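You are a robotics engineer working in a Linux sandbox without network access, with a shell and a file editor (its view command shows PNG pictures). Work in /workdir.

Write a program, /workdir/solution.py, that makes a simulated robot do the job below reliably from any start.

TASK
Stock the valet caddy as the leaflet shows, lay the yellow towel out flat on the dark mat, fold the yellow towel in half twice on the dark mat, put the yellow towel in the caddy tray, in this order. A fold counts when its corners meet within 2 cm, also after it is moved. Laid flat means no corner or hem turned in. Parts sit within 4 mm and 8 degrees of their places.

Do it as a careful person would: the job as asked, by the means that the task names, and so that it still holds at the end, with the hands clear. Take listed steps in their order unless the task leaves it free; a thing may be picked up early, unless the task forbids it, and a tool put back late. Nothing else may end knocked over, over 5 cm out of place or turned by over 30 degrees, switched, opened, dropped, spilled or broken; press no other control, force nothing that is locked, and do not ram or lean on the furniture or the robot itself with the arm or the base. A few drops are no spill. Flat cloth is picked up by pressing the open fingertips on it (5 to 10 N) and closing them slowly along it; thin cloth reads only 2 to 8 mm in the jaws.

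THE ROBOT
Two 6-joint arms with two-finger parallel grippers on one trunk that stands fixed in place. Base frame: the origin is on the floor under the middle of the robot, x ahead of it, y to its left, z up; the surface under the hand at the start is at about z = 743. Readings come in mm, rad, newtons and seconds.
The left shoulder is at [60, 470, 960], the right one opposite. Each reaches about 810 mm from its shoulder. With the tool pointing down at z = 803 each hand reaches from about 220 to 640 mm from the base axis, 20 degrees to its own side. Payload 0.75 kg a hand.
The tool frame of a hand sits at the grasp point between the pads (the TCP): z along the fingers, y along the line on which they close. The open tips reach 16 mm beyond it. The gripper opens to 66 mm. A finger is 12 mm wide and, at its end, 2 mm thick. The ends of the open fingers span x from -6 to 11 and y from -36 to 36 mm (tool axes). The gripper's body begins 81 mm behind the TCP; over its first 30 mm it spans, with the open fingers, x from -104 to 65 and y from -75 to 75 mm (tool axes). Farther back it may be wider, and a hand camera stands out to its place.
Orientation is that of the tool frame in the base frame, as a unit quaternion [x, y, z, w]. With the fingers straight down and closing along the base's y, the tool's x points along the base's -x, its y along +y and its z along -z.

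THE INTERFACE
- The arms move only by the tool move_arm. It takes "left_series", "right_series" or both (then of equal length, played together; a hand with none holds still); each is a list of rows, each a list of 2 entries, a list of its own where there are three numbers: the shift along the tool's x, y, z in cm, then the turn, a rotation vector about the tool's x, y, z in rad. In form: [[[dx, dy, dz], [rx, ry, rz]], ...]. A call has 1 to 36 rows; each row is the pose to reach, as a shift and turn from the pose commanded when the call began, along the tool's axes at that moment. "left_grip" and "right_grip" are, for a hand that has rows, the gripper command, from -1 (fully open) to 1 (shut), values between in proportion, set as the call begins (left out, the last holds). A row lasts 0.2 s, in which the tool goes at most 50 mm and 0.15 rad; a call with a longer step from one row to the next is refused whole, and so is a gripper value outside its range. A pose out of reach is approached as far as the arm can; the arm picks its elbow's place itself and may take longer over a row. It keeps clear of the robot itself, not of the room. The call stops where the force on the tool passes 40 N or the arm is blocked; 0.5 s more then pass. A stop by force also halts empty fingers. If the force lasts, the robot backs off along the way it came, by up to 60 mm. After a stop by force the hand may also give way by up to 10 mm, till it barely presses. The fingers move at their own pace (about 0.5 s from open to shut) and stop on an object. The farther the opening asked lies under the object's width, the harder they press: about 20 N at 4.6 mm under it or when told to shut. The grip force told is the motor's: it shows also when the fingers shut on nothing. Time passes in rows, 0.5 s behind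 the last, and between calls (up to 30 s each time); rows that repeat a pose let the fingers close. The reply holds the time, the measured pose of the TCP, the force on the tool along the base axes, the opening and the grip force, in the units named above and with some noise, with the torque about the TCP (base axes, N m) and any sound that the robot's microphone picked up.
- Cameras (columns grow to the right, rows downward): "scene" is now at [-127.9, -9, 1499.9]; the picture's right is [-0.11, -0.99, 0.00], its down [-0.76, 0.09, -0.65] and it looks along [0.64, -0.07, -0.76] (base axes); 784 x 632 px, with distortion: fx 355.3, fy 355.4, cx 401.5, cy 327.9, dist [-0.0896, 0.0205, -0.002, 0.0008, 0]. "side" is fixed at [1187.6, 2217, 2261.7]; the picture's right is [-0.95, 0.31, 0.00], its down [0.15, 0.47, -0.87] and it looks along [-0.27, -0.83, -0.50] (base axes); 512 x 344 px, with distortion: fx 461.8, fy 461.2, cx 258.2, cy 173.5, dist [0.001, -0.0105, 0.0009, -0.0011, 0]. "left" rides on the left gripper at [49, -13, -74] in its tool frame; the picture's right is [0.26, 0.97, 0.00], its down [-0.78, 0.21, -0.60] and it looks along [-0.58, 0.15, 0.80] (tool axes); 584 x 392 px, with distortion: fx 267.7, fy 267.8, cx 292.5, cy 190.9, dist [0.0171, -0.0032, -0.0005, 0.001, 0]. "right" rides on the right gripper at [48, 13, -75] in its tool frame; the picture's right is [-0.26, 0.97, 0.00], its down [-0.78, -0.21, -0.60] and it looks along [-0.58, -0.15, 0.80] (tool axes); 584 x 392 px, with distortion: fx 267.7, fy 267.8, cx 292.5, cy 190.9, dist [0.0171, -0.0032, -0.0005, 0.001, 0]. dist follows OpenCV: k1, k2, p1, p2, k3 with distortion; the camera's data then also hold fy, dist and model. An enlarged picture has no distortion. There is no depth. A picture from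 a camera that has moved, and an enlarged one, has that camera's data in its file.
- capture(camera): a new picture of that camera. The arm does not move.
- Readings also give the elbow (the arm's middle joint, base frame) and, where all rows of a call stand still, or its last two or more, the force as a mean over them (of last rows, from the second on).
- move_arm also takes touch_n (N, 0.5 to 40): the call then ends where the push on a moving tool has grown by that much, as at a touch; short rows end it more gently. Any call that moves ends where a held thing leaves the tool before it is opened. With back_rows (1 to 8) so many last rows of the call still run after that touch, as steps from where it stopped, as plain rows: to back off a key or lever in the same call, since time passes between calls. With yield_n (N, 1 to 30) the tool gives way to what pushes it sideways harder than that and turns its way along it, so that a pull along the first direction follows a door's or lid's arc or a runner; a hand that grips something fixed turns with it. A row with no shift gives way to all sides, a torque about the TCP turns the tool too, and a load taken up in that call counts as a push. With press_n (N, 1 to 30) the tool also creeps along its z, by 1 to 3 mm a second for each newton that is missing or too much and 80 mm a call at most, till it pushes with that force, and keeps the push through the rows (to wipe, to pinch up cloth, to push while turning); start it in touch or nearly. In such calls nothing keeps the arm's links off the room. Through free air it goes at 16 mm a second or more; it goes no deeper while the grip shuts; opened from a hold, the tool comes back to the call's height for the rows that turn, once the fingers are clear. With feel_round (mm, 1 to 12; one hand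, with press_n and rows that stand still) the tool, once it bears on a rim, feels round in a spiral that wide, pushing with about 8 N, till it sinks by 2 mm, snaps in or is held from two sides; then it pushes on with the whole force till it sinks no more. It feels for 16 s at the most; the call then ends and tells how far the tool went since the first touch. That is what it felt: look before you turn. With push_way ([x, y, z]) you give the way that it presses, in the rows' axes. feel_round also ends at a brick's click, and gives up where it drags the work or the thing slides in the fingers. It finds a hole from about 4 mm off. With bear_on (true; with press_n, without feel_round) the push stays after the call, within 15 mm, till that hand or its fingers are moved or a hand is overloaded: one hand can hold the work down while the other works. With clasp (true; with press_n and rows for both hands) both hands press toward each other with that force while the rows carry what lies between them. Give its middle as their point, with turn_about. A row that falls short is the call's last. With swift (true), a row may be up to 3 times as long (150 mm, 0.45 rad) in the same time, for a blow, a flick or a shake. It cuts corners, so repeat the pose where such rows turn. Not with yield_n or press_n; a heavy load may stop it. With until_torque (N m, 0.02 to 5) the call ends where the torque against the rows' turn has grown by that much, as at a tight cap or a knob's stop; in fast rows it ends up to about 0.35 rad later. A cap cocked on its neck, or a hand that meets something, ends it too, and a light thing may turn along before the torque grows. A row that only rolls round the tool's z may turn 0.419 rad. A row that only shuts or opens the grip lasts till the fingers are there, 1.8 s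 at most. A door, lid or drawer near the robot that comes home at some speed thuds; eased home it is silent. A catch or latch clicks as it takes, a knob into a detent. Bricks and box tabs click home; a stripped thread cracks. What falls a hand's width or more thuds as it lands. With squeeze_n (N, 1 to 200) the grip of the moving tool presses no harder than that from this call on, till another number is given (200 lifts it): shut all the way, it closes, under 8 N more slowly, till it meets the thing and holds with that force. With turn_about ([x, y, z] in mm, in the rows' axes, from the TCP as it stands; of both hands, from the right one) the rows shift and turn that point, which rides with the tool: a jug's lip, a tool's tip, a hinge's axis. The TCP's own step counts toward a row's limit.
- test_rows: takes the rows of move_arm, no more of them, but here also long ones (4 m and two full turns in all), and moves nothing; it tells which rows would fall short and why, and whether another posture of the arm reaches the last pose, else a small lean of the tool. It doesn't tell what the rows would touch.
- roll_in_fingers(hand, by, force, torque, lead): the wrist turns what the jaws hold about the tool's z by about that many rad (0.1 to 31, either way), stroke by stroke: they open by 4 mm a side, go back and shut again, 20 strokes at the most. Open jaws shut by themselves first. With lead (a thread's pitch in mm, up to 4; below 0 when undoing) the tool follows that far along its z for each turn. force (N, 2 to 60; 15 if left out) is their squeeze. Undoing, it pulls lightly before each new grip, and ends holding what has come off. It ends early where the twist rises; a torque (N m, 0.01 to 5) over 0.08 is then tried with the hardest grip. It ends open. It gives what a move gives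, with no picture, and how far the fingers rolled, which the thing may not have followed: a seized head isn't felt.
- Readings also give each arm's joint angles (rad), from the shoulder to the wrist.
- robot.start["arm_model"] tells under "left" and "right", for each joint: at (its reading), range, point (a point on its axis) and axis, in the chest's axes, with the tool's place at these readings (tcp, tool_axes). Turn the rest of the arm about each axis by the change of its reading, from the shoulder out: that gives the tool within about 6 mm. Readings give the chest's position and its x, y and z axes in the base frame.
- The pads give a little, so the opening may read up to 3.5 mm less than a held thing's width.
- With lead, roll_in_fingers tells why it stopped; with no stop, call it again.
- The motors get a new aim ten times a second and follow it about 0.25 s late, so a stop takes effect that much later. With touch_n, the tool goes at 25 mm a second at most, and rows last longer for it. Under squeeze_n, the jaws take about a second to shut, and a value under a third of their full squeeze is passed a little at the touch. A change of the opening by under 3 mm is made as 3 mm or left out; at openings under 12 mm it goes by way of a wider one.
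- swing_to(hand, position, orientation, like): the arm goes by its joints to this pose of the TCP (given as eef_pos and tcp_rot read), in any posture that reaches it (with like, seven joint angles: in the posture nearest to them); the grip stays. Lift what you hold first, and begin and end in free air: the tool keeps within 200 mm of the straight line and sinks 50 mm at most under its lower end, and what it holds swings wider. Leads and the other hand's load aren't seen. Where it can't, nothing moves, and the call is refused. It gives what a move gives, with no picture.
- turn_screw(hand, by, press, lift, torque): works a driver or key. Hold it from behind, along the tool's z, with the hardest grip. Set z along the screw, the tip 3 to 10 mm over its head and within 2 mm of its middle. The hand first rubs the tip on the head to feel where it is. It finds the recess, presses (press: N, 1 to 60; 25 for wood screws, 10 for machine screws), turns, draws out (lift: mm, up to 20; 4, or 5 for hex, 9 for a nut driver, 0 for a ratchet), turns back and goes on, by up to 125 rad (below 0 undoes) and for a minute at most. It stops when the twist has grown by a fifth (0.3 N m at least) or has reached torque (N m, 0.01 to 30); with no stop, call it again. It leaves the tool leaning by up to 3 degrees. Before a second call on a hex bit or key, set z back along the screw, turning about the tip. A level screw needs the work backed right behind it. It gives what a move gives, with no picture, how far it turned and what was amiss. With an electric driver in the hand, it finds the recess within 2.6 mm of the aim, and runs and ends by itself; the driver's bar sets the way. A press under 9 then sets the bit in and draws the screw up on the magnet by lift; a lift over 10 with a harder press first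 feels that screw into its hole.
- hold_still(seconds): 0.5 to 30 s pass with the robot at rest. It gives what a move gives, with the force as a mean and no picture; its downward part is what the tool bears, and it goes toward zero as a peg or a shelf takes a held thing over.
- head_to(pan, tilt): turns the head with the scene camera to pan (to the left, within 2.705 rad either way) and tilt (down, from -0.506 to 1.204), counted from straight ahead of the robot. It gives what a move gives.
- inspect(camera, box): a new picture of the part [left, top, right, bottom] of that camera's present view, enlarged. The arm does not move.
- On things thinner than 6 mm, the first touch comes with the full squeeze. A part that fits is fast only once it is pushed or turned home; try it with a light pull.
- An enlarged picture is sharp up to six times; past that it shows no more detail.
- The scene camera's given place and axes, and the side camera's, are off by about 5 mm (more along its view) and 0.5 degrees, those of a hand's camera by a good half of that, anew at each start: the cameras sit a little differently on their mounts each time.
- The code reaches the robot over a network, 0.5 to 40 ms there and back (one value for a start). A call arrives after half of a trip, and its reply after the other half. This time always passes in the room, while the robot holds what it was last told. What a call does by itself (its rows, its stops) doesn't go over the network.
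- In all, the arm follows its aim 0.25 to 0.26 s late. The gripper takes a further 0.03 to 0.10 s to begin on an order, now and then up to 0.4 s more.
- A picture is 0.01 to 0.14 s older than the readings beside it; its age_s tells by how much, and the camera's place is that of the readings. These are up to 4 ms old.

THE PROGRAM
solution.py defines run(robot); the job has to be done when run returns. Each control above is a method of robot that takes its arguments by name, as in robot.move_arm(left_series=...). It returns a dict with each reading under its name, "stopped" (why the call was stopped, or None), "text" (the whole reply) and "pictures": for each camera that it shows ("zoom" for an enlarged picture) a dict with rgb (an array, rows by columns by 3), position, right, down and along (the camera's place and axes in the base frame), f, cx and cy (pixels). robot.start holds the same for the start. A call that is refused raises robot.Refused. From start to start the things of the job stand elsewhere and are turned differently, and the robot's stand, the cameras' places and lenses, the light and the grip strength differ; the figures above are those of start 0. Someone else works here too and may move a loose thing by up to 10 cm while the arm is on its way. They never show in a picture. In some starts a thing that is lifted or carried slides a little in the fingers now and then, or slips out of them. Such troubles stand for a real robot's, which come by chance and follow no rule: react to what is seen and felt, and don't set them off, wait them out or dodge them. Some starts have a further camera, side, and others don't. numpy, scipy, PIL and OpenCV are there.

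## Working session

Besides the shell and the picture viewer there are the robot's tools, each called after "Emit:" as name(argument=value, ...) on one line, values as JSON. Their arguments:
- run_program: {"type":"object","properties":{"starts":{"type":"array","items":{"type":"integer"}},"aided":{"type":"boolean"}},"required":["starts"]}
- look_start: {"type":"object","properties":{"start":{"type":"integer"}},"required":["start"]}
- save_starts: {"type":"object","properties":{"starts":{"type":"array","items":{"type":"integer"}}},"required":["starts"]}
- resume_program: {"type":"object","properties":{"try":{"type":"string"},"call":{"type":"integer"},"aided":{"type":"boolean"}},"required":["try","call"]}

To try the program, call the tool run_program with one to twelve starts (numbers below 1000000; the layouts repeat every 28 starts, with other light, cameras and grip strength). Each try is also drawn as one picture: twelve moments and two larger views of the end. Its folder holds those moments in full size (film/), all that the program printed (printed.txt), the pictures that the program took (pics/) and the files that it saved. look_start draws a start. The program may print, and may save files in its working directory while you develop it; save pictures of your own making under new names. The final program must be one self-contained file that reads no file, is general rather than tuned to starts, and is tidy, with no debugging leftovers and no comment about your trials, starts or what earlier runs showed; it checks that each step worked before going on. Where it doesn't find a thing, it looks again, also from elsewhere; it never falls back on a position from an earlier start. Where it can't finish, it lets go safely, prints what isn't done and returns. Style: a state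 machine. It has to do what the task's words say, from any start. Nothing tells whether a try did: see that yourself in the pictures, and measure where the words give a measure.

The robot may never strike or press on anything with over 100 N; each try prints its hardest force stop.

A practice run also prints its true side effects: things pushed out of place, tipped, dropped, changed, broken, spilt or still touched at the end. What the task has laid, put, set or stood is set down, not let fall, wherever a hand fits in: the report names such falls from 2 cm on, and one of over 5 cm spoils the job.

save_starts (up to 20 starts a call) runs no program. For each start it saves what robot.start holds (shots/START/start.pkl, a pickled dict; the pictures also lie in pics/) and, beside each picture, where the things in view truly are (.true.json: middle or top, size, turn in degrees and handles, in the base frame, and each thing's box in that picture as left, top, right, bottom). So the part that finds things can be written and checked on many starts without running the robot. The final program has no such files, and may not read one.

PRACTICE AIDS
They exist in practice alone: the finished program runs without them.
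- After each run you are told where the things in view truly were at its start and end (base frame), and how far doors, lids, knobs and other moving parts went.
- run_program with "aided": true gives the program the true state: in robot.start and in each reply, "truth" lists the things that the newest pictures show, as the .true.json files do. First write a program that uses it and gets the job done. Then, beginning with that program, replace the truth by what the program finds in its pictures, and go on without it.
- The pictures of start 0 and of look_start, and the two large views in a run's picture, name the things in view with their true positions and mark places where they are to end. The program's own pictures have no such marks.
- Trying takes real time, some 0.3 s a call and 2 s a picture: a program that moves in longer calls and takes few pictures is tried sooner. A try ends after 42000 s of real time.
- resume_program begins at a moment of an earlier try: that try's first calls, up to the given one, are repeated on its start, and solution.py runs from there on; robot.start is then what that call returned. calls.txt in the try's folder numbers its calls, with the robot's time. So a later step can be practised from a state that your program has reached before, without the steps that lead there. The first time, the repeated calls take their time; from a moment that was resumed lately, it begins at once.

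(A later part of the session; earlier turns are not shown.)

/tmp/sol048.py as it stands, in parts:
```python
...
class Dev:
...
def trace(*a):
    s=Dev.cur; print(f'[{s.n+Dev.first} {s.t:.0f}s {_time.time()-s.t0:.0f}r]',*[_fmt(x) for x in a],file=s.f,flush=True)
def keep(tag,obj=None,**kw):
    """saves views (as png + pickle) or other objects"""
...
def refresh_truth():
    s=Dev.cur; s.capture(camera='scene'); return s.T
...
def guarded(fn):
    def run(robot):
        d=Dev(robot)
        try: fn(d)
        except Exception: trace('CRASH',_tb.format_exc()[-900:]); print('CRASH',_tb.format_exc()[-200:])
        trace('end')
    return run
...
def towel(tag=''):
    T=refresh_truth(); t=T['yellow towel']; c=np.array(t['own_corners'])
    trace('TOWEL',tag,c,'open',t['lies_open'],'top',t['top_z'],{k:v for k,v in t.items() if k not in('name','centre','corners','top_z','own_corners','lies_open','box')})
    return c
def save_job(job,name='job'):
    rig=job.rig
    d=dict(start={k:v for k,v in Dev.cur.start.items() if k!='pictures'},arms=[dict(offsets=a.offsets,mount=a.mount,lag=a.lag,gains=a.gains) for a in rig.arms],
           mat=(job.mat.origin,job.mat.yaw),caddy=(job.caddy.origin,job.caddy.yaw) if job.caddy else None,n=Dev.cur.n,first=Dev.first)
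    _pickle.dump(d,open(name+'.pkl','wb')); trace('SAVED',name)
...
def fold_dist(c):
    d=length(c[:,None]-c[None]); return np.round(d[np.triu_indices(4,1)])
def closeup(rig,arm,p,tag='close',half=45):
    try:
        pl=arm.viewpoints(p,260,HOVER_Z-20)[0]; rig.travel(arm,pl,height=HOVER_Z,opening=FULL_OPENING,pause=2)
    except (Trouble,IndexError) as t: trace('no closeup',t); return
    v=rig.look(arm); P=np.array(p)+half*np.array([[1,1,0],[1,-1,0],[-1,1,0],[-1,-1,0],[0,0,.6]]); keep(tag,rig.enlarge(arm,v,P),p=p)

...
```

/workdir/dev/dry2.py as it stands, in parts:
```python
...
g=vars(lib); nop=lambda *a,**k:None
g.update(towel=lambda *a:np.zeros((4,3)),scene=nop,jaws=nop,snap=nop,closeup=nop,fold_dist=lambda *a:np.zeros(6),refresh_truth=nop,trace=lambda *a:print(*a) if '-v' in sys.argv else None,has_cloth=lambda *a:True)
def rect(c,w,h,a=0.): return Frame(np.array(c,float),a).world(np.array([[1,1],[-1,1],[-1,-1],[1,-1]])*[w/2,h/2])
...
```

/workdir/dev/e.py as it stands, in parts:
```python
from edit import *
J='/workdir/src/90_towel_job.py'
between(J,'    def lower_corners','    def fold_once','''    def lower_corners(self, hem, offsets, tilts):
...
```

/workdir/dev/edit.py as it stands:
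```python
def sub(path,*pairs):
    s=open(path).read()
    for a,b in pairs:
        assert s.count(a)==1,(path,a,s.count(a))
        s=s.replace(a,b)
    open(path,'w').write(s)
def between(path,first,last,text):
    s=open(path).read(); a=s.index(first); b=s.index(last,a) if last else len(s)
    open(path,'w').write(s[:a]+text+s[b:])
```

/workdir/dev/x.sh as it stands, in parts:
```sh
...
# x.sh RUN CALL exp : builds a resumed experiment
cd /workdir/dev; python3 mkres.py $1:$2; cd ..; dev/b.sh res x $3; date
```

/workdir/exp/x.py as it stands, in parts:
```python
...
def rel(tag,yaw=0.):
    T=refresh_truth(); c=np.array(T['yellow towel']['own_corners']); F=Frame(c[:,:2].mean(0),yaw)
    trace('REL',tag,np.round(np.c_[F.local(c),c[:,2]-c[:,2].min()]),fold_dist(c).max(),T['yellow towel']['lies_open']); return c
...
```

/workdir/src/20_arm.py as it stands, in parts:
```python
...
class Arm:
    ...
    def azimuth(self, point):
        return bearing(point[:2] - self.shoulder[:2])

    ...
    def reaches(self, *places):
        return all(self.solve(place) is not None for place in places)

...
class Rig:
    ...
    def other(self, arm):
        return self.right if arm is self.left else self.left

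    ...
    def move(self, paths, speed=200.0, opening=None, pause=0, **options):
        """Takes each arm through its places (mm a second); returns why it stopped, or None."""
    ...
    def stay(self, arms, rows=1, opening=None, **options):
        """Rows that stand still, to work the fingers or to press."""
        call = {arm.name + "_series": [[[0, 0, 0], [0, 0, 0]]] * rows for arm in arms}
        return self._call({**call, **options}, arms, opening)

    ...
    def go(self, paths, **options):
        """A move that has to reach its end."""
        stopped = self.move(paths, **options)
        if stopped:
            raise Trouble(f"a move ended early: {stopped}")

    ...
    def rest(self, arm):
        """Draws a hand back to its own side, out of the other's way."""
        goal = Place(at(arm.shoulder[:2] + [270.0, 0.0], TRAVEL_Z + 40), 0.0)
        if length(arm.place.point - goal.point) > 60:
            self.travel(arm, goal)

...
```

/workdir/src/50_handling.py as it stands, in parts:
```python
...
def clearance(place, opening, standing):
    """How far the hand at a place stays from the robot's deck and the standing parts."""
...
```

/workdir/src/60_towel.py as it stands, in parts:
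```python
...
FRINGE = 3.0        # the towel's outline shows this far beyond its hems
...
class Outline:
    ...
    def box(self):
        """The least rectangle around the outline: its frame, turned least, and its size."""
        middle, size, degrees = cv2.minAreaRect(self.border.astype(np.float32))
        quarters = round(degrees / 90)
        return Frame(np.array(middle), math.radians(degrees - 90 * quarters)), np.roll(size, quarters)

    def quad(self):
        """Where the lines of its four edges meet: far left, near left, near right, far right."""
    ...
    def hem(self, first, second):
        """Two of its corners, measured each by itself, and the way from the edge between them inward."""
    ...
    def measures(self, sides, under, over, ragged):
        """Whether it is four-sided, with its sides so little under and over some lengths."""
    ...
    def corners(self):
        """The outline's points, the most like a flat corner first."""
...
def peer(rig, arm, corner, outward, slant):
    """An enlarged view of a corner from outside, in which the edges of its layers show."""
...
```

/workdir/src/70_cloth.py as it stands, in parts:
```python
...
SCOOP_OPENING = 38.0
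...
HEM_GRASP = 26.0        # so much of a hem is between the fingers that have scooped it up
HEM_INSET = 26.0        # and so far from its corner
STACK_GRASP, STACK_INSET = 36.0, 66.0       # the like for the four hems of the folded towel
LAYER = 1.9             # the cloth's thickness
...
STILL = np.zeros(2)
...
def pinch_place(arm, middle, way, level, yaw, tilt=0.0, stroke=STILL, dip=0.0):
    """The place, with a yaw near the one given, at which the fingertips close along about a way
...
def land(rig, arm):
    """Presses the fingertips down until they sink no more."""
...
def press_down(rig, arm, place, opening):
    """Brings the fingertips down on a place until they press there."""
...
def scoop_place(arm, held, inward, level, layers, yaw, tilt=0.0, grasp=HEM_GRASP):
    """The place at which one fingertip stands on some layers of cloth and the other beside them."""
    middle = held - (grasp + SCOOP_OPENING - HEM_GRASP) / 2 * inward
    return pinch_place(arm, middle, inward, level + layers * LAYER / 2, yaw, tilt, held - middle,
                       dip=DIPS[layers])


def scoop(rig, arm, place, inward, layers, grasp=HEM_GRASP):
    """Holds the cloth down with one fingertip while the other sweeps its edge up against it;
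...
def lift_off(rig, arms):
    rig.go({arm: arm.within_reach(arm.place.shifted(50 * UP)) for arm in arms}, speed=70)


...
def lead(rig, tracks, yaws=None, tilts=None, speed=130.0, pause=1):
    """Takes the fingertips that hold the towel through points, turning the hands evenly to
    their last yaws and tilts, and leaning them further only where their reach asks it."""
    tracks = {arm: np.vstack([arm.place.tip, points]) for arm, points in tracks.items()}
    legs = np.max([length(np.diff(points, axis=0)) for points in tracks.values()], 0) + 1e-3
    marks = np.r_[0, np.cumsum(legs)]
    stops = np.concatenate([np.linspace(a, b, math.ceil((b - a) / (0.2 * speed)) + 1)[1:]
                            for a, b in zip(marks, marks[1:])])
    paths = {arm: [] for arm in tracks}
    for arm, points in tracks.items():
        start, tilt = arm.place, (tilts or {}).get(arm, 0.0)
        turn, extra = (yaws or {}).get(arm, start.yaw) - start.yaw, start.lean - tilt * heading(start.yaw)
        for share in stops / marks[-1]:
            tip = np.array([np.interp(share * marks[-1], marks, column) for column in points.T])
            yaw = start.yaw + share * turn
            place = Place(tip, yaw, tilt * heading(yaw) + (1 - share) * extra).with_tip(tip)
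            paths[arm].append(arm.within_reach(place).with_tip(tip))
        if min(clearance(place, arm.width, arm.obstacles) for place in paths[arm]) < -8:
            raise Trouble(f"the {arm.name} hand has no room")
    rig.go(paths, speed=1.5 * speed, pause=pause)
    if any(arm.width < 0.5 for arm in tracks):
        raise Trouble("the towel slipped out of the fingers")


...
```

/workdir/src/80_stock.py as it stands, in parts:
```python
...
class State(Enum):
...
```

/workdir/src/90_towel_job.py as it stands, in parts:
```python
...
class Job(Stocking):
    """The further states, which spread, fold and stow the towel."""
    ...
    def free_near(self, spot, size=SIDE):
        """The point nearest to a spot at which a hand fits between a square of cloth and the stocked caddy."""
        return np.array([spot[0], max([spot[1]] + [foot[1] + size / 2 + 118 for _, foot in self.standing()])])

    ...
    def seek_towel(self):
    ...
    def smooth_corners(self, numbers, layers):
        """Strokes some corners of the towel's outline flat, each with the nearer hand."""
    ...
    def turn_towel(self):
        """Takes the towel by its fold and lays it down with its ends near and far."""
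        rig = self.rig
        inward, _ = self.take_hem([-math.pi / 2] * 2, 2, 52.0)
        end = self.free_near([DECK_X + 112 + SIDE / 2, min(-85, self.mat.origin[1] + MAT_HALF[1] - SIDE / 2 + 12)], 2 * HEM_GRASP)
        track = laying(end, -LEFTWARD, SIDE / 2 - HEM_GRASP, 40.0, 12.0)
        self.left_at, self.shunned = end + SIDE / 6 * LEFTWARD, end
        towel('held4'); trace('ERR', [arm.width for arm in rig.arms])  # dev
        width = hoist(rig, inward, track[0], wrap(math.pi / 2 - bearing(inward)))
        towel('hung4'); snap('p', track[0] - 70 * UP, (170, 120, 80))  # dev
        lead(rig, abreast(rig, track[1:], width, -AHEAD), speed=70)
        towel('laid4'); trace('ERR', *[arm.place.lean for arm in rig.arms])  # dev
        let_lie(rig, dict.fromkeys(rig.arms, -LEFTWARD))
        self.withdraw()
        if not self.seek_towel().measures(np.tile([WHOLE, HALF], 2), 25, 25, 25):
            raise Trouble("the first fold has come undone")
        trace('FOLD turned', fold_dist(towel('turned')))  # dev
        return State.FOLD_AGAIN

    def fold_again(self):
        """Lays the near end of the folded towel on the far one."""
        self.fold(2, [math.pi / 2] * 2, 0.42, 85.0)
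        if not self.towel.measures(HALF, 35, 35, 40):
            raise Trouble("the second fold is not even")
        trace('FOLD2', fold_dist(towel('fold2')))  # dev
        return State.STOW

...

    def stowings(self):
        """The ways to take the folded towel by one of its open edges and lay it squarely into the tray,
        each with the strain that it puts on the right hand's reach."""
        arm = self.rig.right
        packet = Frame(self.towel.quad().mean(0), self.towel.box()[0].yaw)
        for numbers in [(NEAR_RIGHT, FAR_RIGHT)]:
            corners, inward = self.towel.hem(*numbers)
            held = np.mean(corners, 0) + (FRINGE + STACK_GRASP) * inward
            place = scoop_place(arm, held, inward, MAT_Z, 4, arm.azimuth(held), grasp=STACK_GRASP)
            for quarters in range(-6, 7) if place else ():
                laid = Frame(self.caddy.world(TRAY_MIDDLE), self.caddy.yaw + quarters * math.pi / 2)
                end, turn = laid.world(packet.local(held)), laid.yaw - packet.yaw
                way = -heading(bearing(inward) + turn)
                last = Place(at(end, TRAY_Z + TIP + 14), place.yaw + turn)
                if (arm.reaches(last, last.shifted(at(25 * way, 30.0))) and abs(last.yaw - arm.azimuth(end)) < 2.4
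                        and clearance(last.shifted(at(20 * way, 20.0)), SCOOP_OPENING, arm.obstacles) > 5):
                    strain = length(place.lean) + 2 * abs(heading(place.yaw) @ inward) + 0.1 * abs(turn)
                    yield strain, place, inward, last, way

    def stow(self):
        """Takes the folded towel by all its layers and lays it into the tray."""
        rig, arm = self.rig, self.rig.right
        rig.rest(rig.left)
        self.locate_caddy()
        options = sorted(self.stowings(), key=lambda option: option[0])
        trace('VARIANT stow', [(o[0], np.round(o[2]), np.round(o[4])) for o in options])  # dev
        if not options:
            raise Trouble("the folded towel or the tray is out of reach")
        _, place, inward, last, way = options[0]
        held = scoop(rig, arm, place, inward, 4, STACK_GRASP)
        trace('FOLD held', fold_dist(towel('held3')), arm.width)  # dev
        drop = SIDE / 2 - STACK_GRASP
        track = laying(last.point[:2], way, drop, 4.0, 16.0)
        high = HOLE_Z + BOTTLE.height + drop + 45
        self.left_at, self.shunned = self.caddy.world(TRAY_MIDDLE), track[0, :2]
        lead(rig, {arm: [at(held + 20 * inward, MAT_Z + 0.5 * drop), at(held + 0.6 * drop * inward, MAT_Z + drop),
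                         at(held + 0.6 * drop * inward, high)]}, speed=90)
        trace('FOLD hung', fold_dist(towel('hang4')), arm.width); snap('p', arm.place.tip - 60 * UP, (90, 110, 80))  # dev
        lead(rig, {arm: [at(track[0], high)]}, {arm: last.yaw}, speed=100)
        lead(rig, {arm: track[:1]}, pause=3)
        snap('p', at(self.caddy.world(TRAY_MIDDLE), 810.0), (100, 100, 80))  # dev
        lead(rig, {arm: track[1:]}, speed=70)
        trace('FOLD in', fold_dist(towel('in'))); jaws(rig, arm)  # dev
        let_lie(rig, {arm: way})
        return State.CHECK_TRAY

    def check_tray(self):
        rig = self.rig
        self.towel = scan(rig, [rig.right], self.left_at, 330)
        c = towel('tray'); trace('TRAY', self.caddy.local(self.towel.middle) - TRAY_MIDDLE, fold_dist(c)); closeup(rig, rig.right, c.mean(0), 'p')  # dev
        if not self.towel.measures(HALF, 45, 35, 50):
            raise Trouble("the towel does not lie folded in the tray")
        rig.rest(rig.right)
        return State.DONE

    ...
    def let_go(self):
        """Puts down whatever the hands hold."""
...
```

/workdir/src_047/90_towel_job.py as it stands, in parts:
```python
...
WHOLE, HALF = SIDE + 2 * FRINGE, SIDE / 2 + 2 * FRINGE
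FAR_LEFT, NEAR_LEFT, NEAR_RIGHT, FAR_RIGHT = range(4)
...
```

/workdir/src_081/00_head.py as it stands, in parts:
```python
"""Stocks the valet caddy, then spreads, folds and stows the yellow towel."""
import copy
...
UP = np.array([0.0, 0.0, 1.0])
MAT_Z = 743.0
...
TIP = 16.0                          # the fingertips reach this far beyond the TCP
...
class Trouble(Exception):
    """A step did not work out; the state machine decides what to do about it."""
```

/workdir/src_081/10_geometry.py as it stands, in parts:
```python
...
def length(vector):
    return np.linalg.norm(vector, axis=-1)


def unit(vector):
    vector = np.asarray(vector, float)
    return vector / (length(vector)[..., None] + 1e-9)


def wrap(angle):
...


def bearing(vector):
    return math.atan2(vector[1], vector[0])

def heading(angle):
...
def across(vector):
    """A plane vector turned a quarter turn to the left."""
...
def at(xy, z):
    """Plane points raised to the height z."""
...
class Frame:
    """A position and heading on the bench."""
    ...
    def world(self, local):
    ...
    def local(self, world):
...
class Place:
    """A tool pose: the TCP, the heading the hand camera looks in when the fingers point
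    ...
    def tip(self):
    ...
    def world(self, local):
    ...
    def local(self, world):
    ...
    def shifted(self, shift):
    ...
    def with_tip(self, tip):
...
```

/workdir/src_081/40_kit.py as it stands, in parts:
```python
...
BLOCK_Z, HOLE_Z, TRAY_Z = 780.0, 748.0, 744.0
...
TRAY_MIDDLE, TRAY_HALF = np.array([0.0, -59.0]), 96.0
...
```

```bash
cd /workdir; python3 - <<'EOF'
import sys; sys.path.insert(0,'/workdir/dev')
from edit import *
J='/workdir/src/90_towel_job.py'; C='/workdir/src/70_cloth.py'
sub(C,("for place in paths[arm]) < -8:","for place in paths[arm]) < -3:"),("STACK_GRASP, STACK_INSET = 36.0, 66.0","STACK_GRASP, STACK_INSET = 36.0, 80.0"))
sub(J,("size / 2 + 118","size / 2 + 126"),("SIDE / 2 - HEM_GRASP, 40.0, 12.0)","SIDE / 2 - HEM_GRASP, 30.0, 12.0)"),
("""        trace('FOLD2', fold_dist(towel('fold2')))  # dev
""","""        trace('FRAME', self.towel.box()[0].yaw); examine(self, self.rig.left, 'rough', False)  # dev
        self.smooth_corners([FAR_LEFT], 4)
        self.seek_towel().measures(HALF, 35, 35, 40)
        trace('FOLD2', fold_dist(towel('fold2'))); examine(self, self.rig.left, 'mat')  # dev
"""))
between(J,'    def stowings(','    def stow(','''    def stowings(self, packet, held, yaw):
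        """The ways to lay the folded towel squarely into the tray, the best first: the hand's last
        place and the way in which it goes there. The towel's own corners had best lie far from the block."""
        arm = self.rig.right
        for quarters in (3, 2, 1, 0):
            laid = Frame(self.caddy.world(TRAY_MIDDLE), self.caddy.yaw + quarters * math.pi / 2)
            end, way = laid.world(packet.local(held) - [0, 4]), -across(heading(laid.yaw))
            last = Place(at(end, TRAY_Z + TIP + 14), arm.azimuth(end) + wrap(yaw + laid.yaw - packet.yaw - arm.azimuth(end)))
            if (arm.reaches(last, last.shifted(at(25 * way, 30.0))) and abs(last.yaw - arm.azimuth(end)) < 2.4
                    and min(clearance(place, SCOOP_OPENING, arm.obstacles) for place in (last, last.shifted(at(10 * way, 20.0)))) > 5):
                trace('LAID', laid.yaw, quarters)  # dev
                yield last, way

''')
between(J,'        options = sorted(self.stowings','        held = scoop(rig','''        corners, inward = self.towel.hem(FAR_RIGHT, NEAR_RIGHT)
        packet = Frame(self.towel.quad().mean(0), bearing(inward) - math.pi / 2)
        held = corners[0] + (FRINGE + STACK_GRASP) * inward + STACK_INSET * across(inward)
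        place = scoop_place(arm, held, inward, MAT_Z, 4, packet.yaw, grasp=STACK_GRASP)
        last, way = next(self.stowings(packet, held, place.yaw) if place else iter(()), (None, None))
        trace('VARIANT stow', STACK_GRASP, STACK_INSET)  # dev
        if last is None:
            raise Trouble("the folded towel or the tray is out of reach")
''')
sub(J,("; closeup(rig, rig.right, c.mean(0), 'p')  # dev","; examine(self, rig.right, 'tray')  # dev"))
EOF
cat > exp/full.py <<'EOF'
def VARIANT(job): return (int(abs(job.rig.left.offsets[0]) * 1e7) + 5 * getattr(job, 'cycle', 0)) % 120
BUDGET = 6000
def examine(job,arm,tag,feel=True):
    rig=job.rig; c=np.array(refresh_truth()['yellow towel']['own_corners'])
    try:
        if fold_dist(c).max()>70: return
        q=job.towel.quad(); n=length(q-c[:,:2].mean(0)).argmin(); outs=[unit(q[n]-q[n-s]) for s in (1,3)]; out=unit(sum(outs))
        rig.rest(rig.other(arm))
        for way,slant in ((out,0.),(out,.6),(unit(3*outs[0]+outs[1]),.7),(unit(outs[0]+3*outs[1]),.7))[:4 if feel else 1]:
            with suppress(Trouble):
                v=peer(rig,arm,q[n],way,slant); refresh_truth(); keep('peer',v,p=q[n],outward=way,outs=outs,slant=slant,stage=tag)
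        if not feel: return
        zs=[]
        for d in (32,20,14,8):
            place=pinch_place(arm,q[n]-d*sum(outs),out,MAT_Z+7,arm.azimuth(q[n]),stroke=40*out if d==32 else STILL) if d==32 else place.with_tip(at(q[n]-d*sum(outs),place.tip[2]))
            if d==32: press_down(rig,arm,place,0.)
            else:
                rig.go({arm:[arm.place.shifted(22*UP),place.shifted(22*UP),place.shifted(12*UP)]},speed=50,pause=2)
                rig.move({arm:arm.place.with_tip(place.tip+2*UP)},speed=40,pause=2); land(rig,arm)
            trace('FEEL',tag,d,np.round(arm.place.tip,1).tolist(),arm.place.lean,arm.force[2])
        lift_off(rig,[arm]); towel('felt_'+tag)
    except Trouble as t: trace('no examine',t)
def run_job(job, state):
    global STACK_GRASP, STACK_INSET
    job.cycle = 0
    while True:
        try:
            v=VARIANT(job); STACK_GRASP=(36.,48.)[v%2]; STACK_INSET=(80.,58.)[v//2%2]
            if state is State.DONE: job.cycle += 1; state = State.FIND_TOWEL
            if _time.time() - Dev.cur.t0 > BUDGET - {State.DRAW_OUT:2100,State.SPREAD:1200,State.FOLD_ONCE:600}.get(state,0) and state.value < State.STOW.value: return
            trace('==', state.name)
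            if job.caddy: save_job(job)
            state = getattr(job, state.name.lower())()
        except Exception as trouble:
            trace('TROUBLE' if isinstance(trouble, Trouble) else 'CRASH', trouble if isinstance(trouble, Trouble) else _tb.format_exc()[-700:].replace('\n', ' '))
            job.failures[state] += 1
            if sum(job.failures.values()) > 20: return
            try: job.let_go()
            except Trouble as t: trace('TROUBLE letting go', t); job.rig.stay(job.rig.arms, 3, opening=40.)
            if state.value >= State.FOLD_ONCE.value: job.cycle += 1
            if state.value >= State.FIND_TOWEL.value or job.failures[State.FIND_PARTS] >= 2:
                state = State.FIND_TOWEL; job.feet = {}
            elif state in (State.HAND_OVER, State.SEAT_PART, State.CHECK_STOCK):
                state = State.FIND_CADDY
def main(robot): run_job(Job(robot),State.CALIBRATE)
run=guarded(main)
EOF
sed -i 's/refresh_truth=nop,/refresh_truth=nop,examine=nop,/' dev/dry2.py; cd dev; time (seq 0 27 | xargs -n7 -P2 python3 dry2.py -f -v 2>&1 | grep -E "^[0-9]+ \[|^  +\(|^LAID" | cut -c1-200 | tr '\n' ';'); cd ..; dev/b.sh full
```

```text
LAID 0.12217304763960302 1;7 [485.0, -110.0] 4 ok [] 0.9;LAID 5.183627878423159 3;0 [485.0, -110.0] 0 ok [] 0.9;LAID 4.991641660703783 3;8 [435.0, -60.0] 8 ok [] 0.9;LAID 5.410520681182422 3;1 [435.0, -60.0] 4 ok [] 0.9;LAID 4.694935687864747 3;2 [485.0, -110.0] 8 ok [] 0.9;LAID 0.593411945678072 1;9 [435.0, 40.0] 0 ok [] 0.9;     ('parts', 'FOLD_AGAIN') (13, ('right', [533.0, -121.0, 825.0], 1.57, [-0.0, 0.42]));LAID -0.10471975511965992 1;3 [385.0, -10.0] 0 ok [] 0.9;LAID 1.7627825445142729 3;10 [435.0, -60.0] 4 ok [] 0.9;LAID 3.8920842319473548 3;4 [435.0, -110.0] 4 ok [] 0.9;LAID 4.747295565424576 3;11 [435.0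, 40.0] 8 ok [] 0.9;LAID 4.171336912266447 3;5 [485.0, -160.0] 8 ok [] 0.85;LAID 4.031710572106901 3;12 [435.0, -60.0] 0 ok [] 0.9;LAID 0.36651914291880927 1;6 [435.0, 40.0] 0 ok [] 0.9;LAID 4.817108735504349 3;13 [435.0, -60.0] 4 ok [] 0.9;LAID 0.296705972839036 1;14 [435.0, -60.0] 8 ok [] 0.9;LAID 0.05235987755982996 1;21 [435.0, -60.0] 0 ok [] 0.9;LAID 5.899212871740834 3;15 [435.0, -60.0] 0 ok [] 0.9;LAID 6.387905062299247 3;22 [385.0, 40.0] 4 ok [] 0.9;LAID 4.834562028024293 3;16 [435.0, 40.0] 4 ok [] 0.9;     ('parts', 'FOLD_ONCE') (14, ('right', [423.0, -118.0, 769.0], -1.58, [-0.0, 0.04]));LAID 5.061454830783555 3;23 [435.0, 40.0] 8 ok [] 0.9;     ('parts', 'FOLD_ONCE') (13, ('right', [423.0, -100.0, 769.0], -1.59, [0.0, 0.04]));     ('parts', 'FOLD_AGAIN') (9, ('right', [533.0, -121.0, 825.0], 1.57, [-0.0, 0.42]));LAID -0.17453292519943298 1;17 [435.0, -60.0] 8 ok [] 0.9;LAID 0.3141592653589793 1;24 [485.0, -110.0] 0 ok [] 0.9;LAID 4.991641660703783 3;18 [435.0, -110.0] 0 ok [] 0.9;LAID 4.50294947014537 3;25 [435.0, 40.0] 4 ok [] 0.95;     ('parts', 'FOLD_ONCE') (13, ('right', [423.0, -84.0, 769.0], -1.59, [0.0, 0.04]));     ('parts', 'TURN_TOWEL') (12, ('right', [544.0, -118.0, 822.0], -0.0, [0.27, 0.22]));     ('parts', 'FOLD_AGAIN') (13, ('right', [533.0, -110.0, 825.0], 1.57, [-0.0, 0.42]));LAID 6.2482787221397 3;19 [435.0, -10.0] 4 ok [] 0.9;LAID 7.592182246175334 3;26 [435.0, 40.0] 8 ok [] 0.9;LAID -0.10471975511965992 1;20 [485.0, -110.0] 8 ok [] 0.9;LAID 5.1661745859032155 3;27 [435.0, -110.0] 0 ok [] 0.9;
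real	2m4.428s
user	3m49.099s
sys	0m13.994s
```

Emit:
run_program(starts=[196,199,200,201,203,205,206,210,212,215,218,219], aided=true)

```text
start 196: the program ran to its end; ended at 1766 s after 989 calls; force stops 0; side effects: none; picture: runs/089_start196/film.png
truly, at the start (base frame, mm): valet caddy middle [484.0, -532.0, 760.0], turned 27.0 degrees; glass cleaner bottle middle [378.0, 299.0, 800.0], turned 156.0 degrees; wax bottle middle [512.0, 391.0, 800.0], turned -160.0 degrees; wheel cleaner bottle middle [388.0, 218.0, 800.0], turned -94.0 degrees; touch-up paint stick middle [352.0, 128.0, 782.0], turned 45.0 degrees; lacquer stick middle [385.0, 359.0, 782.0], turned -57.0 degrees; door seal stick middle [309.0, 306.0, 782.0], turned 166.0 degrees; lock oil stick middle [405.0, 160.0, 782.0], turned -21.0 degrees; yellow towel middle [598.0, 225.0, 760.0], its own corners [[612.0, 260.0, 741.0], [672.0, 174.0, 741.0], [700.0, 210.0, 757.0], [453.0, 243.0, 741.0]], 25% lying open; dark mat top [485.0, -110.0, 743.0], turned -90.0 degrees; caddy tray top [511.0, -585.0, 744.0], turned 27.0 degrees
truly, at the end (base frame, mm): valet caddy middle [484.0, -532.0, 760.0], turned 27.0 degrees; glass cleaner bottle middle [364.0, -450.0, 808.0], turned 6.0 degrees; wax bottle middle [425.0, -419.0, 808.0], turned 95.0 degrees; wheel cleaner bottle middle [486.0, -388.0, 808.0], turned -55.0 degrees; touch-up paint stick middle [384.0, -507.0, 790.0], turned 31.0 degrees; lacquer stick middle [430.0, -484.0, 790.0], turned 136.0 degrees; door seal stick middle [476.0, -459.0, 790.0], turned 160.0 degrees; lock oil stick middle [521.0, -435.0, 790.0], turned 21.0 degrees; yellow towel middle [459.0, -84.0, 746.0], its own corners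 [[615.0, 67.0, 753.0], [328.0, 57.0, 744.0], [309.0, -237.0, 746.0], [607.0, -244.0, 744.0]], 95% lying open; dark mat top [485.0, -110.0, 743.0], turned -90.0 degrees; caddy tray top [511.0, -585.0, 744.0], turned 27.0 degrees

start 199: the program ran to its end; ended at 1624 s after 976 calls; force stops 0; side effects: none; picture: runs/089_start199/film.png
truly, at the start (base frame, mm): valet caddy middle [388.0, -419.0, 760.0], turned -96.0 degrees; glass cleaner bottle middle [223.0, 265.0, 800.0], turned 141.0 degrees; wax bottle middle [310.0, 257.0, 800.0], turned -130.0 degrees; wheel cleaner bottle middle [218.0, 481.0, 800.0], turned -55.0 degrees; touch-up paint stick middle [288.0, 331.0, 782.0], turned -143.0 degrees; lacquer stick middle [192.0, 346.0, 782.0], turned 170.0 degrees; door seal stick middle [320.0, 520.0, 782.0], turned -83.0 degrees; lock oil stick middle [383.0, 431.0, 782.0], turned 105.0 degrees; yellow towel middle [491.0, 307.0, 760.0], its own corners [[504.0, 342.0, 741.0], [582.0, 278.0, 774.0], [580.0, 320.0, 769.0], [343.0, 269.0, 742.0]], 28% lying open; dark mat top [385.0, -10.0, 743.0], turned -90.0 degrees; caddy tray top [329.0, -413.0, 744.0], turned -96.0 degrees
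truly, at the end (base frame, mm): valet caddy middle [388.0, -419.0, 760.0], turned -96.0 degrees; glass cleaner bottle middle [522.0, -364.0, 808.0], turned -33.0 degrees; wax bottle middle [514.0, -432.0, 808.0], turned 164.0 degrees; wheel cleaner bottle middle [507.0, -500.0, 808.0], turned -128.0 degrees; touch-up paint stick middle [462.0, -350.0, 790.0], turned 109.0 degrees; lacquer stick middle [459.0, -400.0, 790.0], turned 67.0 degrees; door seal stick middle [454.0, -452.0, 790.0], turned 135.0 degrees; lock oil stick middle [448.0, -502.0, 790.0], turned -18.0 degrees; yellow towel middle [408.0, 7.0, 747.0], its own corners [[292.0, 153.0, 745.0], [525.0, 168.0, 749.0], [581.0, -130.0, 747.0], [277.0, -144.0, 766.0]], 86% lying open; dark mat top [385.0, -10.0, 743.0], turned -90.0 degrees; caddy tray top [329.0, -413.0, 744.0], turned -96.0 degrees; valet leaflet middle [777.0, -117.0, 873.0], turned -90.0 degrees

start 200: the program ran to its end; ended at 1809 s after 1026 calls; force stops 0; side effects: none; picture: runs/089_start200/film.png
truly, at the start (base frame, mm): valet caddy middle [420.0, -564.0, 760.0], turned -47.0 degrees; glass cleaner bottle middle [329.0, 307.0, 800.0], turned -85.0 degrees; wax bottle middle [303.0, 135.0, 800.0], turned -50.0 degrees; wheel cleaner bottle middle [309.0, 224.0, 800.0], turned -102.0 degrees; touch-up paint stick middle [435.0, 355.0, 782.0], turned 176.0 degrees; lacquer stick middle [310.0, 398.0, 782.0], turned 10.0 degrees; door seal stick middle [240.0, 232.0, 782.0], turned -13.0 degrees; lock oil stick middle [396.0, 410.0, 782.0], turned -148.0 degrees; yellow towel middle [501.0, 238.0, 758.0], its own corners [[481.0, 268.0, 742.0], [577.0, 173.0, 762.0], [555.0, 165.0, 769.0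], [373.0, 314.0, 741.0]], 31% lying open; dark mat top [435.0, -110.0, 743.0], turned -90.0 degrees; caddy tray top [377.0, -605.0, 744.0], turned -47.0 degrees
truly, at the end (base frame, mm): valet caddy middle [420.0, -564.0, 760.0], turned -47.0 degrees; glass cleaner bottle middle [466.0, -427.0, 808.0], turned 164.0 degrees; wax bottle middle [514.0, -476.0, 808.0], turned 137.0 degrees; wheel cleaner bottle middle [559.0, -526.0, 808.0], turned -165.0 degrees; touch-up paint stick middle [419.0, -462.0, 790.0], turned 110.0 degrees; lacquer stick middle [453.0, -498.0, 790.0], turned -22.0 degrees; door seal stick middle [487.0, -536.0, 790.0], turned -16.0 degrees; lock oil stick middle [522.0, -573.0, 790.0], turned 179.0 degrees; yellow towel middle [380.0, 3.0, 746.0], its own corners [[456.0, -156.0, 750.0], [457.0, -144.0, 744.0], [445.0, 165.0, 747.0], [451.0, 155.0, 744.0]], 49% lying open; dark mat top [435.0, -110.0, 743.0], turned -90.0 degrees; caddy tray top [377.0, -605.0, 744.0], turned -47.0 degrees

start 201: the program ran to its end; ended at 1908 s after 1100 calls; force stops 0; side effects: none; picture: runs/089_start201/film.png
truly, at the start (base frame, mm): valet caddy middle [531.0, -583.0, 760.0], turned -31.0 degrees; glass cleaner bottle middle [467.0, 308.0, 800.0], turned -119.0 degrees; wax bottle middle [324.0, 342.0, 800.0], turned -11.0 degrees; wheel cleaner bottle middle [360.0, 181.0, 800.0], turned 109.0 degrees; touch-up paint stick middle [394.0, 265.0, 782.0], turned -8.0 degrees; lacquer stick middle [330.0, 115.0, 782.0], turned 87.0 degrees; door seal stick middle [343.0, 266.0, 782.0], turned 169.0 degrees; lock oil stick middle [389.0, 118.0, 782.0], turned 159.0 degrees; yellow towel middle [602.0, 248.0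, 759.0], its own corners [[578.0, 275.0, 741.0], [691.0, 199.0, 759.0], [647.0, 211.0, 779.0], [491.0, 319.0, 748.0]], 28% lying open; dark mat top [485.0, -160.0, 743.0], turned -90.0 degrees; caddy tray top [501.0, -634.0, 744.0], turned -31.0 degrees
truly, at the end (base frame, mm): valet caddy middle [531.0, -583.0, 760.0], turned -31.0 degrees; glass cleaner bottle middle [537.0, -439.0, 808.0], turned 135.0 degrees; wax bottle middle [595.0, -473.0, 808.0], turned -109.0 degrees; wheel cleaner bottle middle [655.0, -508.0, 808.0], turned 167.0 degrees; touch-up paint stick middle [499.0, -485.0, 790.0], turned -87.0 degrees; lacquer stick middle [543.0, -511.0, 790.0], turned 49.0 degrees; door seal stick middle [587.0, -538.0, 790.0], turned 104.0 degrees; lock oil stick middle [631.0, -563.0, 790.0], turned 147.0 degrees; yellow towel middle [444.0, -117.0, 746.0], its own corners [[555.0, 42.0, 763.0], [608.0, -256.0, 744.0], [305.0, -281.0, 744.0], [311.0, 19.0, 744.0]], 91% lying open; dark mat top [485.0, -160.0, 743.0], turned -90.0 degrees; caddy tray top [501.0, -634.0, 744.0], turned -31.0 degrees

start 203: the program ran to its end; ended at 1739 s after 980 calls; force stops 0; side effects: none; picture: runs/089_start203/film.png
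truly, at the start (base frame, mm): valet caddy middle [491.0, -479.0, 760.0], turned -83.0 degrees; glass cleaner bottle middle [484.0, 398.0, 800.0], turned 154.0 degrees; wax bottle middle [370.0, 147.0, 800.0], turned -99.0 degrees; wheel cleaner bottle middle [388.0, 262.0, 800.0], turned -90.0 degrees; touch-up paint stick middle [312.0, 276.0, 782.0], turned -94.0 degrees; lacquer stick middle [289.0, 210.0, 782.0], turned -128.0 degrees; door seal stick middle [415.0, 381.0, 782.0], turned 9.0 degrees; lock oil stick middle [308.0, 348.0, 782.0], turned 55.0 degrees; yellow towel middle [589.0, 223.0, 756.0], its own corners [[570.0, 248.0, 741.0], [676.0, 176.0, 758.0], [661.0, 144.0, 747.0], [441.0, 284.0, 741.0]], 34% lying open; dark mat top [485.0, -110.0, 743.0], turned -90.0 degrees; caddy tray top [432.0, -486.0, 744.0], turned -83.0 degrees
truly, at the end (base frame, mm): valet caddy middle [491.0, -479.0, 760.0], turned -83.0 degrees; glass cleaner bottle middle [608.0, -395.0, 808.0], turned -11.0 degrees; wax bottle middle [616.0, -464.0, 808.0], turned -177.0 degrees; wheel cleaner bottle middle [624.0, -531.0, 808.0], turned -121.0 degrees; touch-up paint stick middle [549.0, -396.0, 790.0], turned 159.0 degrees; lacquer stick middle [556.0, -445.0, 790.0], turned -179.0 degrees; door seal stick middle [561.0, -496.0, 790.0], turned -96.0 degrees; lock oil stick middle [567.0, -546.0, 790.0], turned -37.0 degrees; yellow towel middle [442.0, -76.0, 746.0], its own corners [[311.0, 76.0, 744.0], [554.0, 57.0, 745.0], [602.0, -230.0, 746.0], [295.0, -228.0, 752.0]], 91% lying open; dark mat top [485.0, -110.0, 743.0], turned -90.0 degrees; caddy tray top [432.0, -486.0, 744.0], turned -83.0 degrees

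start 205: the program ran to its end; ended at 1601 s after 935 calls; force stops 0; side effects: none; picture: runs/089_start205/film.png
truly, at the start (base frame, mm): valet caddy middle [474.0, -373.0, 760.0], turned -56.0 degrees; glass cleaner bottle middle [313.0, 474.0, 800.0], turned -174.0 degrees; wax bottle middle [374.0, 313.0, 800.0], turned -97.0 degrees; wheel cleaner bottle middle [336.0, 559.0, 800.0], turned -101.0 degrees; touch-up paint stick middle [274.0, 347.0, 782.0], turned -16.0 degrees; lacquer stick middle [297.0, 295.0, 782.0], turned -86.0 degrees; door seal stick middle [486.0, 538.0, 782.0], turned -131.0 degrees; lock oil stick middle [337.0, 399.0, 782.0], turned 142.0 degrees; yellow towel middle [581.0, 369.0, 763.0], its own corners [[580.0, 399.0, 741.0], [660.0, 349.0, 741.0], [656.0, 371.0, 770.0], [440.0, 388.0, 743.0]], 24% lying open; dark mat top [435.0, 40.0, 743.0], turned -90.0 degrees; caddy tray top [425.0, -406.0, 744.0], turned -56.0 degrees
truly, at the end (base frame, mm): valet caddy middle [474.0, -373.0, 760.0], turned -56.0 degrees; glass cleaner bottle middle [540.0, -244.0, 808.0], turned -24.0 degrees; wax bottle middle [579.0, -300.0, 808.0], turned -178.0 degrees; wheel cleaner bottle middle [616.0, -357.0, 808.0], turned -151.0 degrees; touch-up paint stick middle [487.0, -272.0, 790.0], turned -146.0 degrees; lacquer stick middle [516.0, -314.0, 790.0], turned -119.0 degrees; door seal stick middle [545.0, -355.0, 790.0], turned 129.0 degrees; lock oil stick middle [574.0, -397.0, 790.0], turned 76.0 degrees; yellow towel middle [383.0, 3.0, 749.0], its own corners [[441.0, -148.0, 744.0], [439.0, 151.0, 752.0], [451.0, 158.0, 762.0], [450.0, -151.0, 750.0]], 46% lying open; dark mat top [435.0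, 40.0, 743.0], turned -90.0 degrees; caddy tray top [425.0, -406.0, 744.0], turned -56.0 degrees

start 206: the program ran to its end; ended at 1838 s after 1058 calls; force stops 0; side effects: none; picture: runs/089_start206/film.png
truly, at the start (base frame, mm): valet caddy middle [502.0, -479.0, 760.0], turned -169.0 degrees; glass cleaner bottle middle [393.0, 438.0, 800.0], turned -73.0 degrees; wax bottle middle [359.0, 197.0, 800.0], turned -104.0 degrees; wheel cleaner bottle middle [327.0, 273.0, 800.0], turned -110.0 degrees; touch-up paint stick middle [303.0, 379.0, 782.0], turned -118.0 degrees; lacquer stick middle [279.0, 164.0, 782.0], turned 142.0 degrees; door seal stick middle [555.0, 165.0, 782.0], turned 46.0 degrees; lock oil stick middle [241.0, 288.0, 782.0], turned -48.0 degrees; yellow towel middle [543.0, 358.0, 758.0], its own corners [[552.0, 365.0, 742.0], [621.0, 284.0, 762.0], [581.0, 283.0, 757.0], [409.0, 425.0, 741.0]], 30% lying open; dark mat top [435.0, -60.0, 743.0], turned -90.0 degrees; caddy tray top [491.0, -421.0, 744.0], turned -169.0 degrees
truly, at the end (base frame, mm): valet caddy middle [502.0, -479.0, 760.0], turned -169.0 degrees; glass cleaner bottle middle [592.0, -592.0, 808.0], turned 27.0 degrees; wax bottle middle [526.0, -605.0, 808.0], turned 47.0 degrees; wheel cleaner bottle middle [459.0, -617.0, 808.0], turned 147.0 degrees; touch-up paint stick middle [589.0, -533.0, 790.0], turned 11.0 degrees; lacquer stick middle [540.0, -543.0, 790.0], turned -11.0 degrees; door seal stick middle [490.0, -551.0, 790.0], turned -126.0 degrees; lock oil stick middle [440.0, -560.0, 790.0], turned -165.0 degrees; yellow towel middle [496.0, -11.0, 762.0], its own corners [[299.0, 10.0, 753.0], [545.0,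 22.0, 750.0], [569.0, -13.0, 750.0], [521.0, 29.0, 752.0]], 27% lying open; dark mat top [435.0, -60.0, 743.0], turned -90.0 degrees; caddy tray top [491.0, -421.0, 744.0], turned -169.0 degrees

start 210: the program ran to its end; ended at 1448 s after 847 calls; force stops 0; side effects: none; picture: runs/089_start210/film.png
truly, at the start (base frame, mm): valet caddy middle [414.0, -460.0, 760.0], turned -73.0 degrees; glass cleaner bottle middle [428.0, 404.0, 800.0], turned -103.0 degrees; wax bottle middle [344.0, 228.0, 800.0], turned 115.0 degrees; wheel cleaner bottle middle [250.0, 239.0, 800.0], turned -167.0 degrees; touch-up paint stick middle [261.0, 337.0, 782.0], turned 158.0 degrees; lacquer stick middle [334.0, 360.0, 782.0], turned -31.0 degrees; door seal stick middle [306.0, 414.0, 782.0], turned -161.0 degrees; lock oil stick middle [285.0, 473.0, 782.0], turned 140.0 degrees; yellow towel middle [582.0, 275.0, 757.0], its own corners [[589.0, 294.0, 741.0], [655.0, 225.0, 747.0], [639.0, 211.0, 776.0], [449.0, 342.0, 742.0]], 29% lying open; dark mat top [435.0, -60.0, 743.0], turned -90.0 degrees; caddy tray top [357.0, -477.0, 744.0], turned -73.0 degrees
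truly, at the end (base frame, mm): valet caddy middle [414.0, -460.0, 760.0], turned -73.0 degrees; glass cleaner bottle middle [517.0, -358.0, 808.0], turned 95.0 degrees; wax bottle middle [536.0, -424.0, 808.0], turned 50.0 degrees; wheel cleaner bottle middle [555.0, -488.0, 808.0], turned -125.0 degrees; touch-up paint stick middle [458.0, -366.0, 790.0], turned 168.0 degrees; lacquer stick middle [472.0, -414.0, 790.0], turned -66.0 degrees; door seal stick middle [486.0, -464.0, 790.0], turned 161.0 degrees; lock oil stick middle [501.0, -513.0, 790.0], turned 73.0 degrees; yellow towel middle [387.0, -33.0, 750.0], its own corners [[572.0, -122.0, 762.0], [300.0, -132.0, 744.0], [295.0, 134.0, 744.0], [314.0, -126.0, 744.0]], 44% lying open; dark mat top [435.0, -60.0, 743.0], turned -90.0 degrees; caddy tray top [357.0, -477.0, 744.0], turned -73.0 degrees; valet leaflet middle [789.0, -304.0, 873.0], turned -106.0 degrees

start 212: the program ran to its end; ended at 1968 s after 1160 calls; force stops 0; side effects: none; picture: runs/089_start212/film.png
truly, at the start (base frame, mm): valet caddy middle [397.0, -395.0, 760.0], turned 7.0 degrees; glass cleaner bottle middle [378.0, 518.0, 800.0], turned -16.0 degrees; wax bottle middle [248.0, 299.0, 800.0], turned -114.0 degrees; wheel cleaner bottle middle [346.0, 345.0, 800.0], turned -91.0 degrees; touch-up paint stick middle [412.0, 302.0, 782.0], turned -93.0 degrees; lacquer stick middle [311.0, 466.0, 782.0], turned -4.0 degrees; door seal stick middle [314.0, 421.0, 782.0], turned 164.0 degrees; lock oil stick middle [254.0, 441.0, 782.0], turned 134.0 degrees; yellow towel middle [534.0, 409.0, 758.0], its own corners [[505.0, 413.0, 741.0], [608.0, 319.0, 742.0], [596.0, 358.0, 744.0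], [392.0, 442.0, 741.0]], 28% lying open; dark mat top [435.0, 40.0, 743.0], turned -90.0 degrees; caddy tray top [404.0, -454.0, 744.0], turned 7.0 degrees
truly, at the end (base frame, mm): valet caddy middle [397.0, -395.0, 760.0], turned 7.0 degrees; glass cleaner bottle middle [314.0, -278.0, 808.0], turned -115.0 degrees; wax bottle middle [382.0, -268.0, 808.0], turned 179.0 degrees; wheel cleaner bottle middle [449.0, -262.0, 808.0], turned -38.0 degrees; touch-up paint stick middle [314.0, -337.0, 790.0], turned -112.0 degrees; lacquer stick middle [364.0, -330.0, 790.0], turned -60.0 degrees; door seal stick middle [413.0, -324.0, 790.0], turned 21.0 degrees; lock oil stick middle [464.0, -318.0, 790.0], turned 150.0 degrees; yellow towel middle [406.0, -449.0, 755.0], its own corners [[470.0, -467.0, 745.0], [457.0, -470.0, 747.0], [485.0, -495.0, 760.0], [484.0, -492.0, 745.0]], 24% lying open; dark mat top [435.0, 40.0, 743.0], turned -90.0 degrees; caddy tray top [405.0, -454.0, 744.0], turned 7.0 degrees

start 215: the program ran to its end; ended at 1366 s after 832 calls; force stops 0; side effects: none; picture: runs/089_start215/film.png
truly, at the start (base frame, mm): valet caddy middle [394.0, -407.0, 760.0], turned 88.0 degrees; glass cleaner bottle middle [368.0, 267.0, 800.0], turned -125.0 degrees; wax bottle middle [517.0, 468.0, 800.0], turned -104.0 degrees; wheel cleaner bottle middle [398.0, 511.0, 800.0], turned -166.0 degrees; touch-up paint stick middle [316.0, 440.0, 782.0], turned 60.0 degrees; lacquer stick middle [269.0, 238.0, 782.0], turned -70.0 degrees; door seal stick middle [329.0, 363.0, 782.0], turned -35.0 degrees; lock oil stick middle [248.0, 300.0, 782.0], turned -169.0 degrees; yellow towel middle [554.0, 319.0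, 761.0], its own corners [[557.0, 332.0, 741.0], [646.0, 289.0, 757.0], [552.0, 248.0, 761.0], [417.0, 368.0, 741.0]], 29% lying open; dark mat top [435.0, -10.0, 743.0], turned -90.0 degrees; caddy tray top [453.0, -408.0, 744.0], turned 88.0 degrees
truly, at the end (base frame, mm): valet caddy middle [394.0, -407.0, 760.0], turned 88.0 degrees; glass cleaner bottle middle [266.0, -471.0, 808.0], turned -160.0 degrees; wax bottle middle [266.0, -403.0, 808.0], turned 153.0 degrees; wheel cleaner bottle middle [268.0, -336.0, 808.0], turned 0.0 degrees; touch-up paint stick middle [324.0, -482.0, 790.0], turned -109.0 degrees; lacquer stick middle [325.0, -430.0, 790.0], turned -149.0 degrees; door seal stick middle [327.0, -380.0, 790.0], turned -128.0 degrees; lock oil stick middle [328.0, -328.0, 790.0], turned -48.0 degrees; yellow towel middle [272.0, 242.0, 756.0], its own corners [[327.0, 363.0, 747.0], [284.0, 227.0, 741.0], [268.0, 79.0, 744.0], [321.0, 239.0, 746.0]], 35% lying open; dark mat top [435.0, -10.0, 743.0], turned -90.0 degrees; caddy tray top [453.0, -408.0, 744.0], turned 88.0 degrees

start 218: the program ran to its end; ended at 1480 s after 850 calls; force stops 0; side effects: none; picture: runs/089_start218/film.png
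truly, at the start (base frame, mm): valet caddy middle [368.0, -381.0, 760.0], turned 96.0 degrees; glass cleaner bottle middle [381.0, 509.0, 800.0], turned -90.0 degrees; wax bottle middle [316.0, 302.0, 800.0], turned -78.0 degrees; wheel cleaner bottle middle [267.0, 369.0, 800.0], turned -158.0 degrees; touch-up paint stick middle [245.0, 478.0, 782.0], turned 22.0 degrees; lacquer stick middle [320.0, 549.0, 782.0], turned 67.0 degrees; door seal stick middle [235.0, 297.0, 782.0], turned -115.0 degrees; lock oil stick middle [242.0, 551.0, 782.0], turned 16.0 degrees; yellow towel middle [487.0, 389.0, 760.0], its own corners [[457.0, 408.0, 742.0], [575.0, 330.0, 754.0], [560.0, 341.0, 775.0], [354.0, 404.0, 742.0]], 23% lying open; dark mat top [385.0, 40.0, 743.0], turned -90.0 degrees; caddy tray top [427.0, -375.0, 744.0], turned 96.0 degrees; valet leaflet middle [733.0, -43.0, 873.0], turned -95.0 degrees
truly, at the end (base frame, mm): valet caddy middle [368.0, -381.0, 760.0], turned 96.0 degrees; glass cleaner bottle middle [249.0, -461.0, 808.0], turned -155.0 degrees; wax bottle middle [240.0, -394.0, 808.0], turned -178.0 degrees; wheel cleaner bottle middle [235.0, -327.0, 808.0], turned 80.0 degrees; touch-up paint stick middle [307.0, -464.0, 790.0], turned -39.0 degrees; lacquer stick middle [303.0, -414.0, 790.0], turned -63.0 degrees; door seal stick middle [297.0, -364.0, 790.0], turned 20.0 degrees; lock oil stick middle [291.0, -312.0, 790.0], turned -146.0 degrees; yellow towel middle [416.0, 10.0, 746.0], its own corners [[574.0, -147.0, 744.0], [543.0, 150.0, 744.0], [276.0, 160.0, 746.0], [272.0, -131.0, 744.0]], 92% lying open; dark mat top [385.0, 40.0, 743.0], turned -90.0 degrees; caddy tray top [427.0, -375.0, 744.0], turned 96.0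 degrees; valet leaflet middle [733.0, -43.0, 873.0], turned -95.0 degrees

start 219: the program ran to its end; ended at 1798 s after 1024 calls; force stops 0; side effects: none; picture: runs/089_start219/film.png
truly, at the start (base frame, mm): valet caddy middle [476.0, -385.0, 760.0], turned 20.0 degrees; glass cleaner bottle middle [312.0, 446.0, 800.0], turned 72.0 degrees; wax bottle middle [300.0, 304.0, 800.0], turned -87.0 degrees; wheel cleaner bottle middle [366.0, 315.0, 800.0], turned 25.0 degrees; touch-up paint stick middle [352.0, 562.0, 782.0], turned 65.0 degrees; lacquer stick middle [244.0, 291.0, 782.0], turned -81.0 degrees; door seal stick middle [389.0, 486.0, 782.0], turned -138.0 degrees; lock oil stick middle [242.0, 400.0, 782.0], turned -172.0 degrees; yellow towel middle [582.0, 408.0, 759.0], its own corners [[592.0, 422.0, 741.0], [645.0, 310.0, 758.0], [603.0, 336.0, 783.0], [484.0, 537.0, 741.0]], 33% lying open; dark mat top [435.0, 40.0, 743.0], turned -90.0 degrees; caddy tray top [496.0, -441.0, 744.0], turned 20.0 degrees
truly, at the end (base frame, mm): valet caddy middle [476.0, -385.0, 760.0], turned 20.0 degrees; glass cleaner bottle middle [368.0, -289.0, 808.0], turned -17.0 degrees; wax bottle middle [433.0, -267.0, 808.0], turned -180.0 degrees; wheel cleaner bottle middle [496.0, -243.0, 808.0], turned 102.0 degrees; touch-up paint stick middle [381.0, -347.0, 790.0], turned -13.0 degrees; lacquer stick middle [428.0, -330.0, 790.0], turned -16.0 degrees; door seal stick middle [476.0, -313.0, 790.0], turned 172.0 degrees; lock oil stick middle [524.0, -294.0, 790.0], turned -98.0 degrees; yellow towel middle [444.0, 39.0, 746.0], its own corners [[599.0, -117.0, 752.0], [292.0, -108.0, 751.0], [294.0, 193.0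, 744.0], [597.0, 193.0, 747.0]], 95% lying open; dark mat top [435.0, 40.0, 743.0], turned -90.0 degrees; caddy tray top [496.0, -441.0, 744.0], turned 20.0 degrees
```

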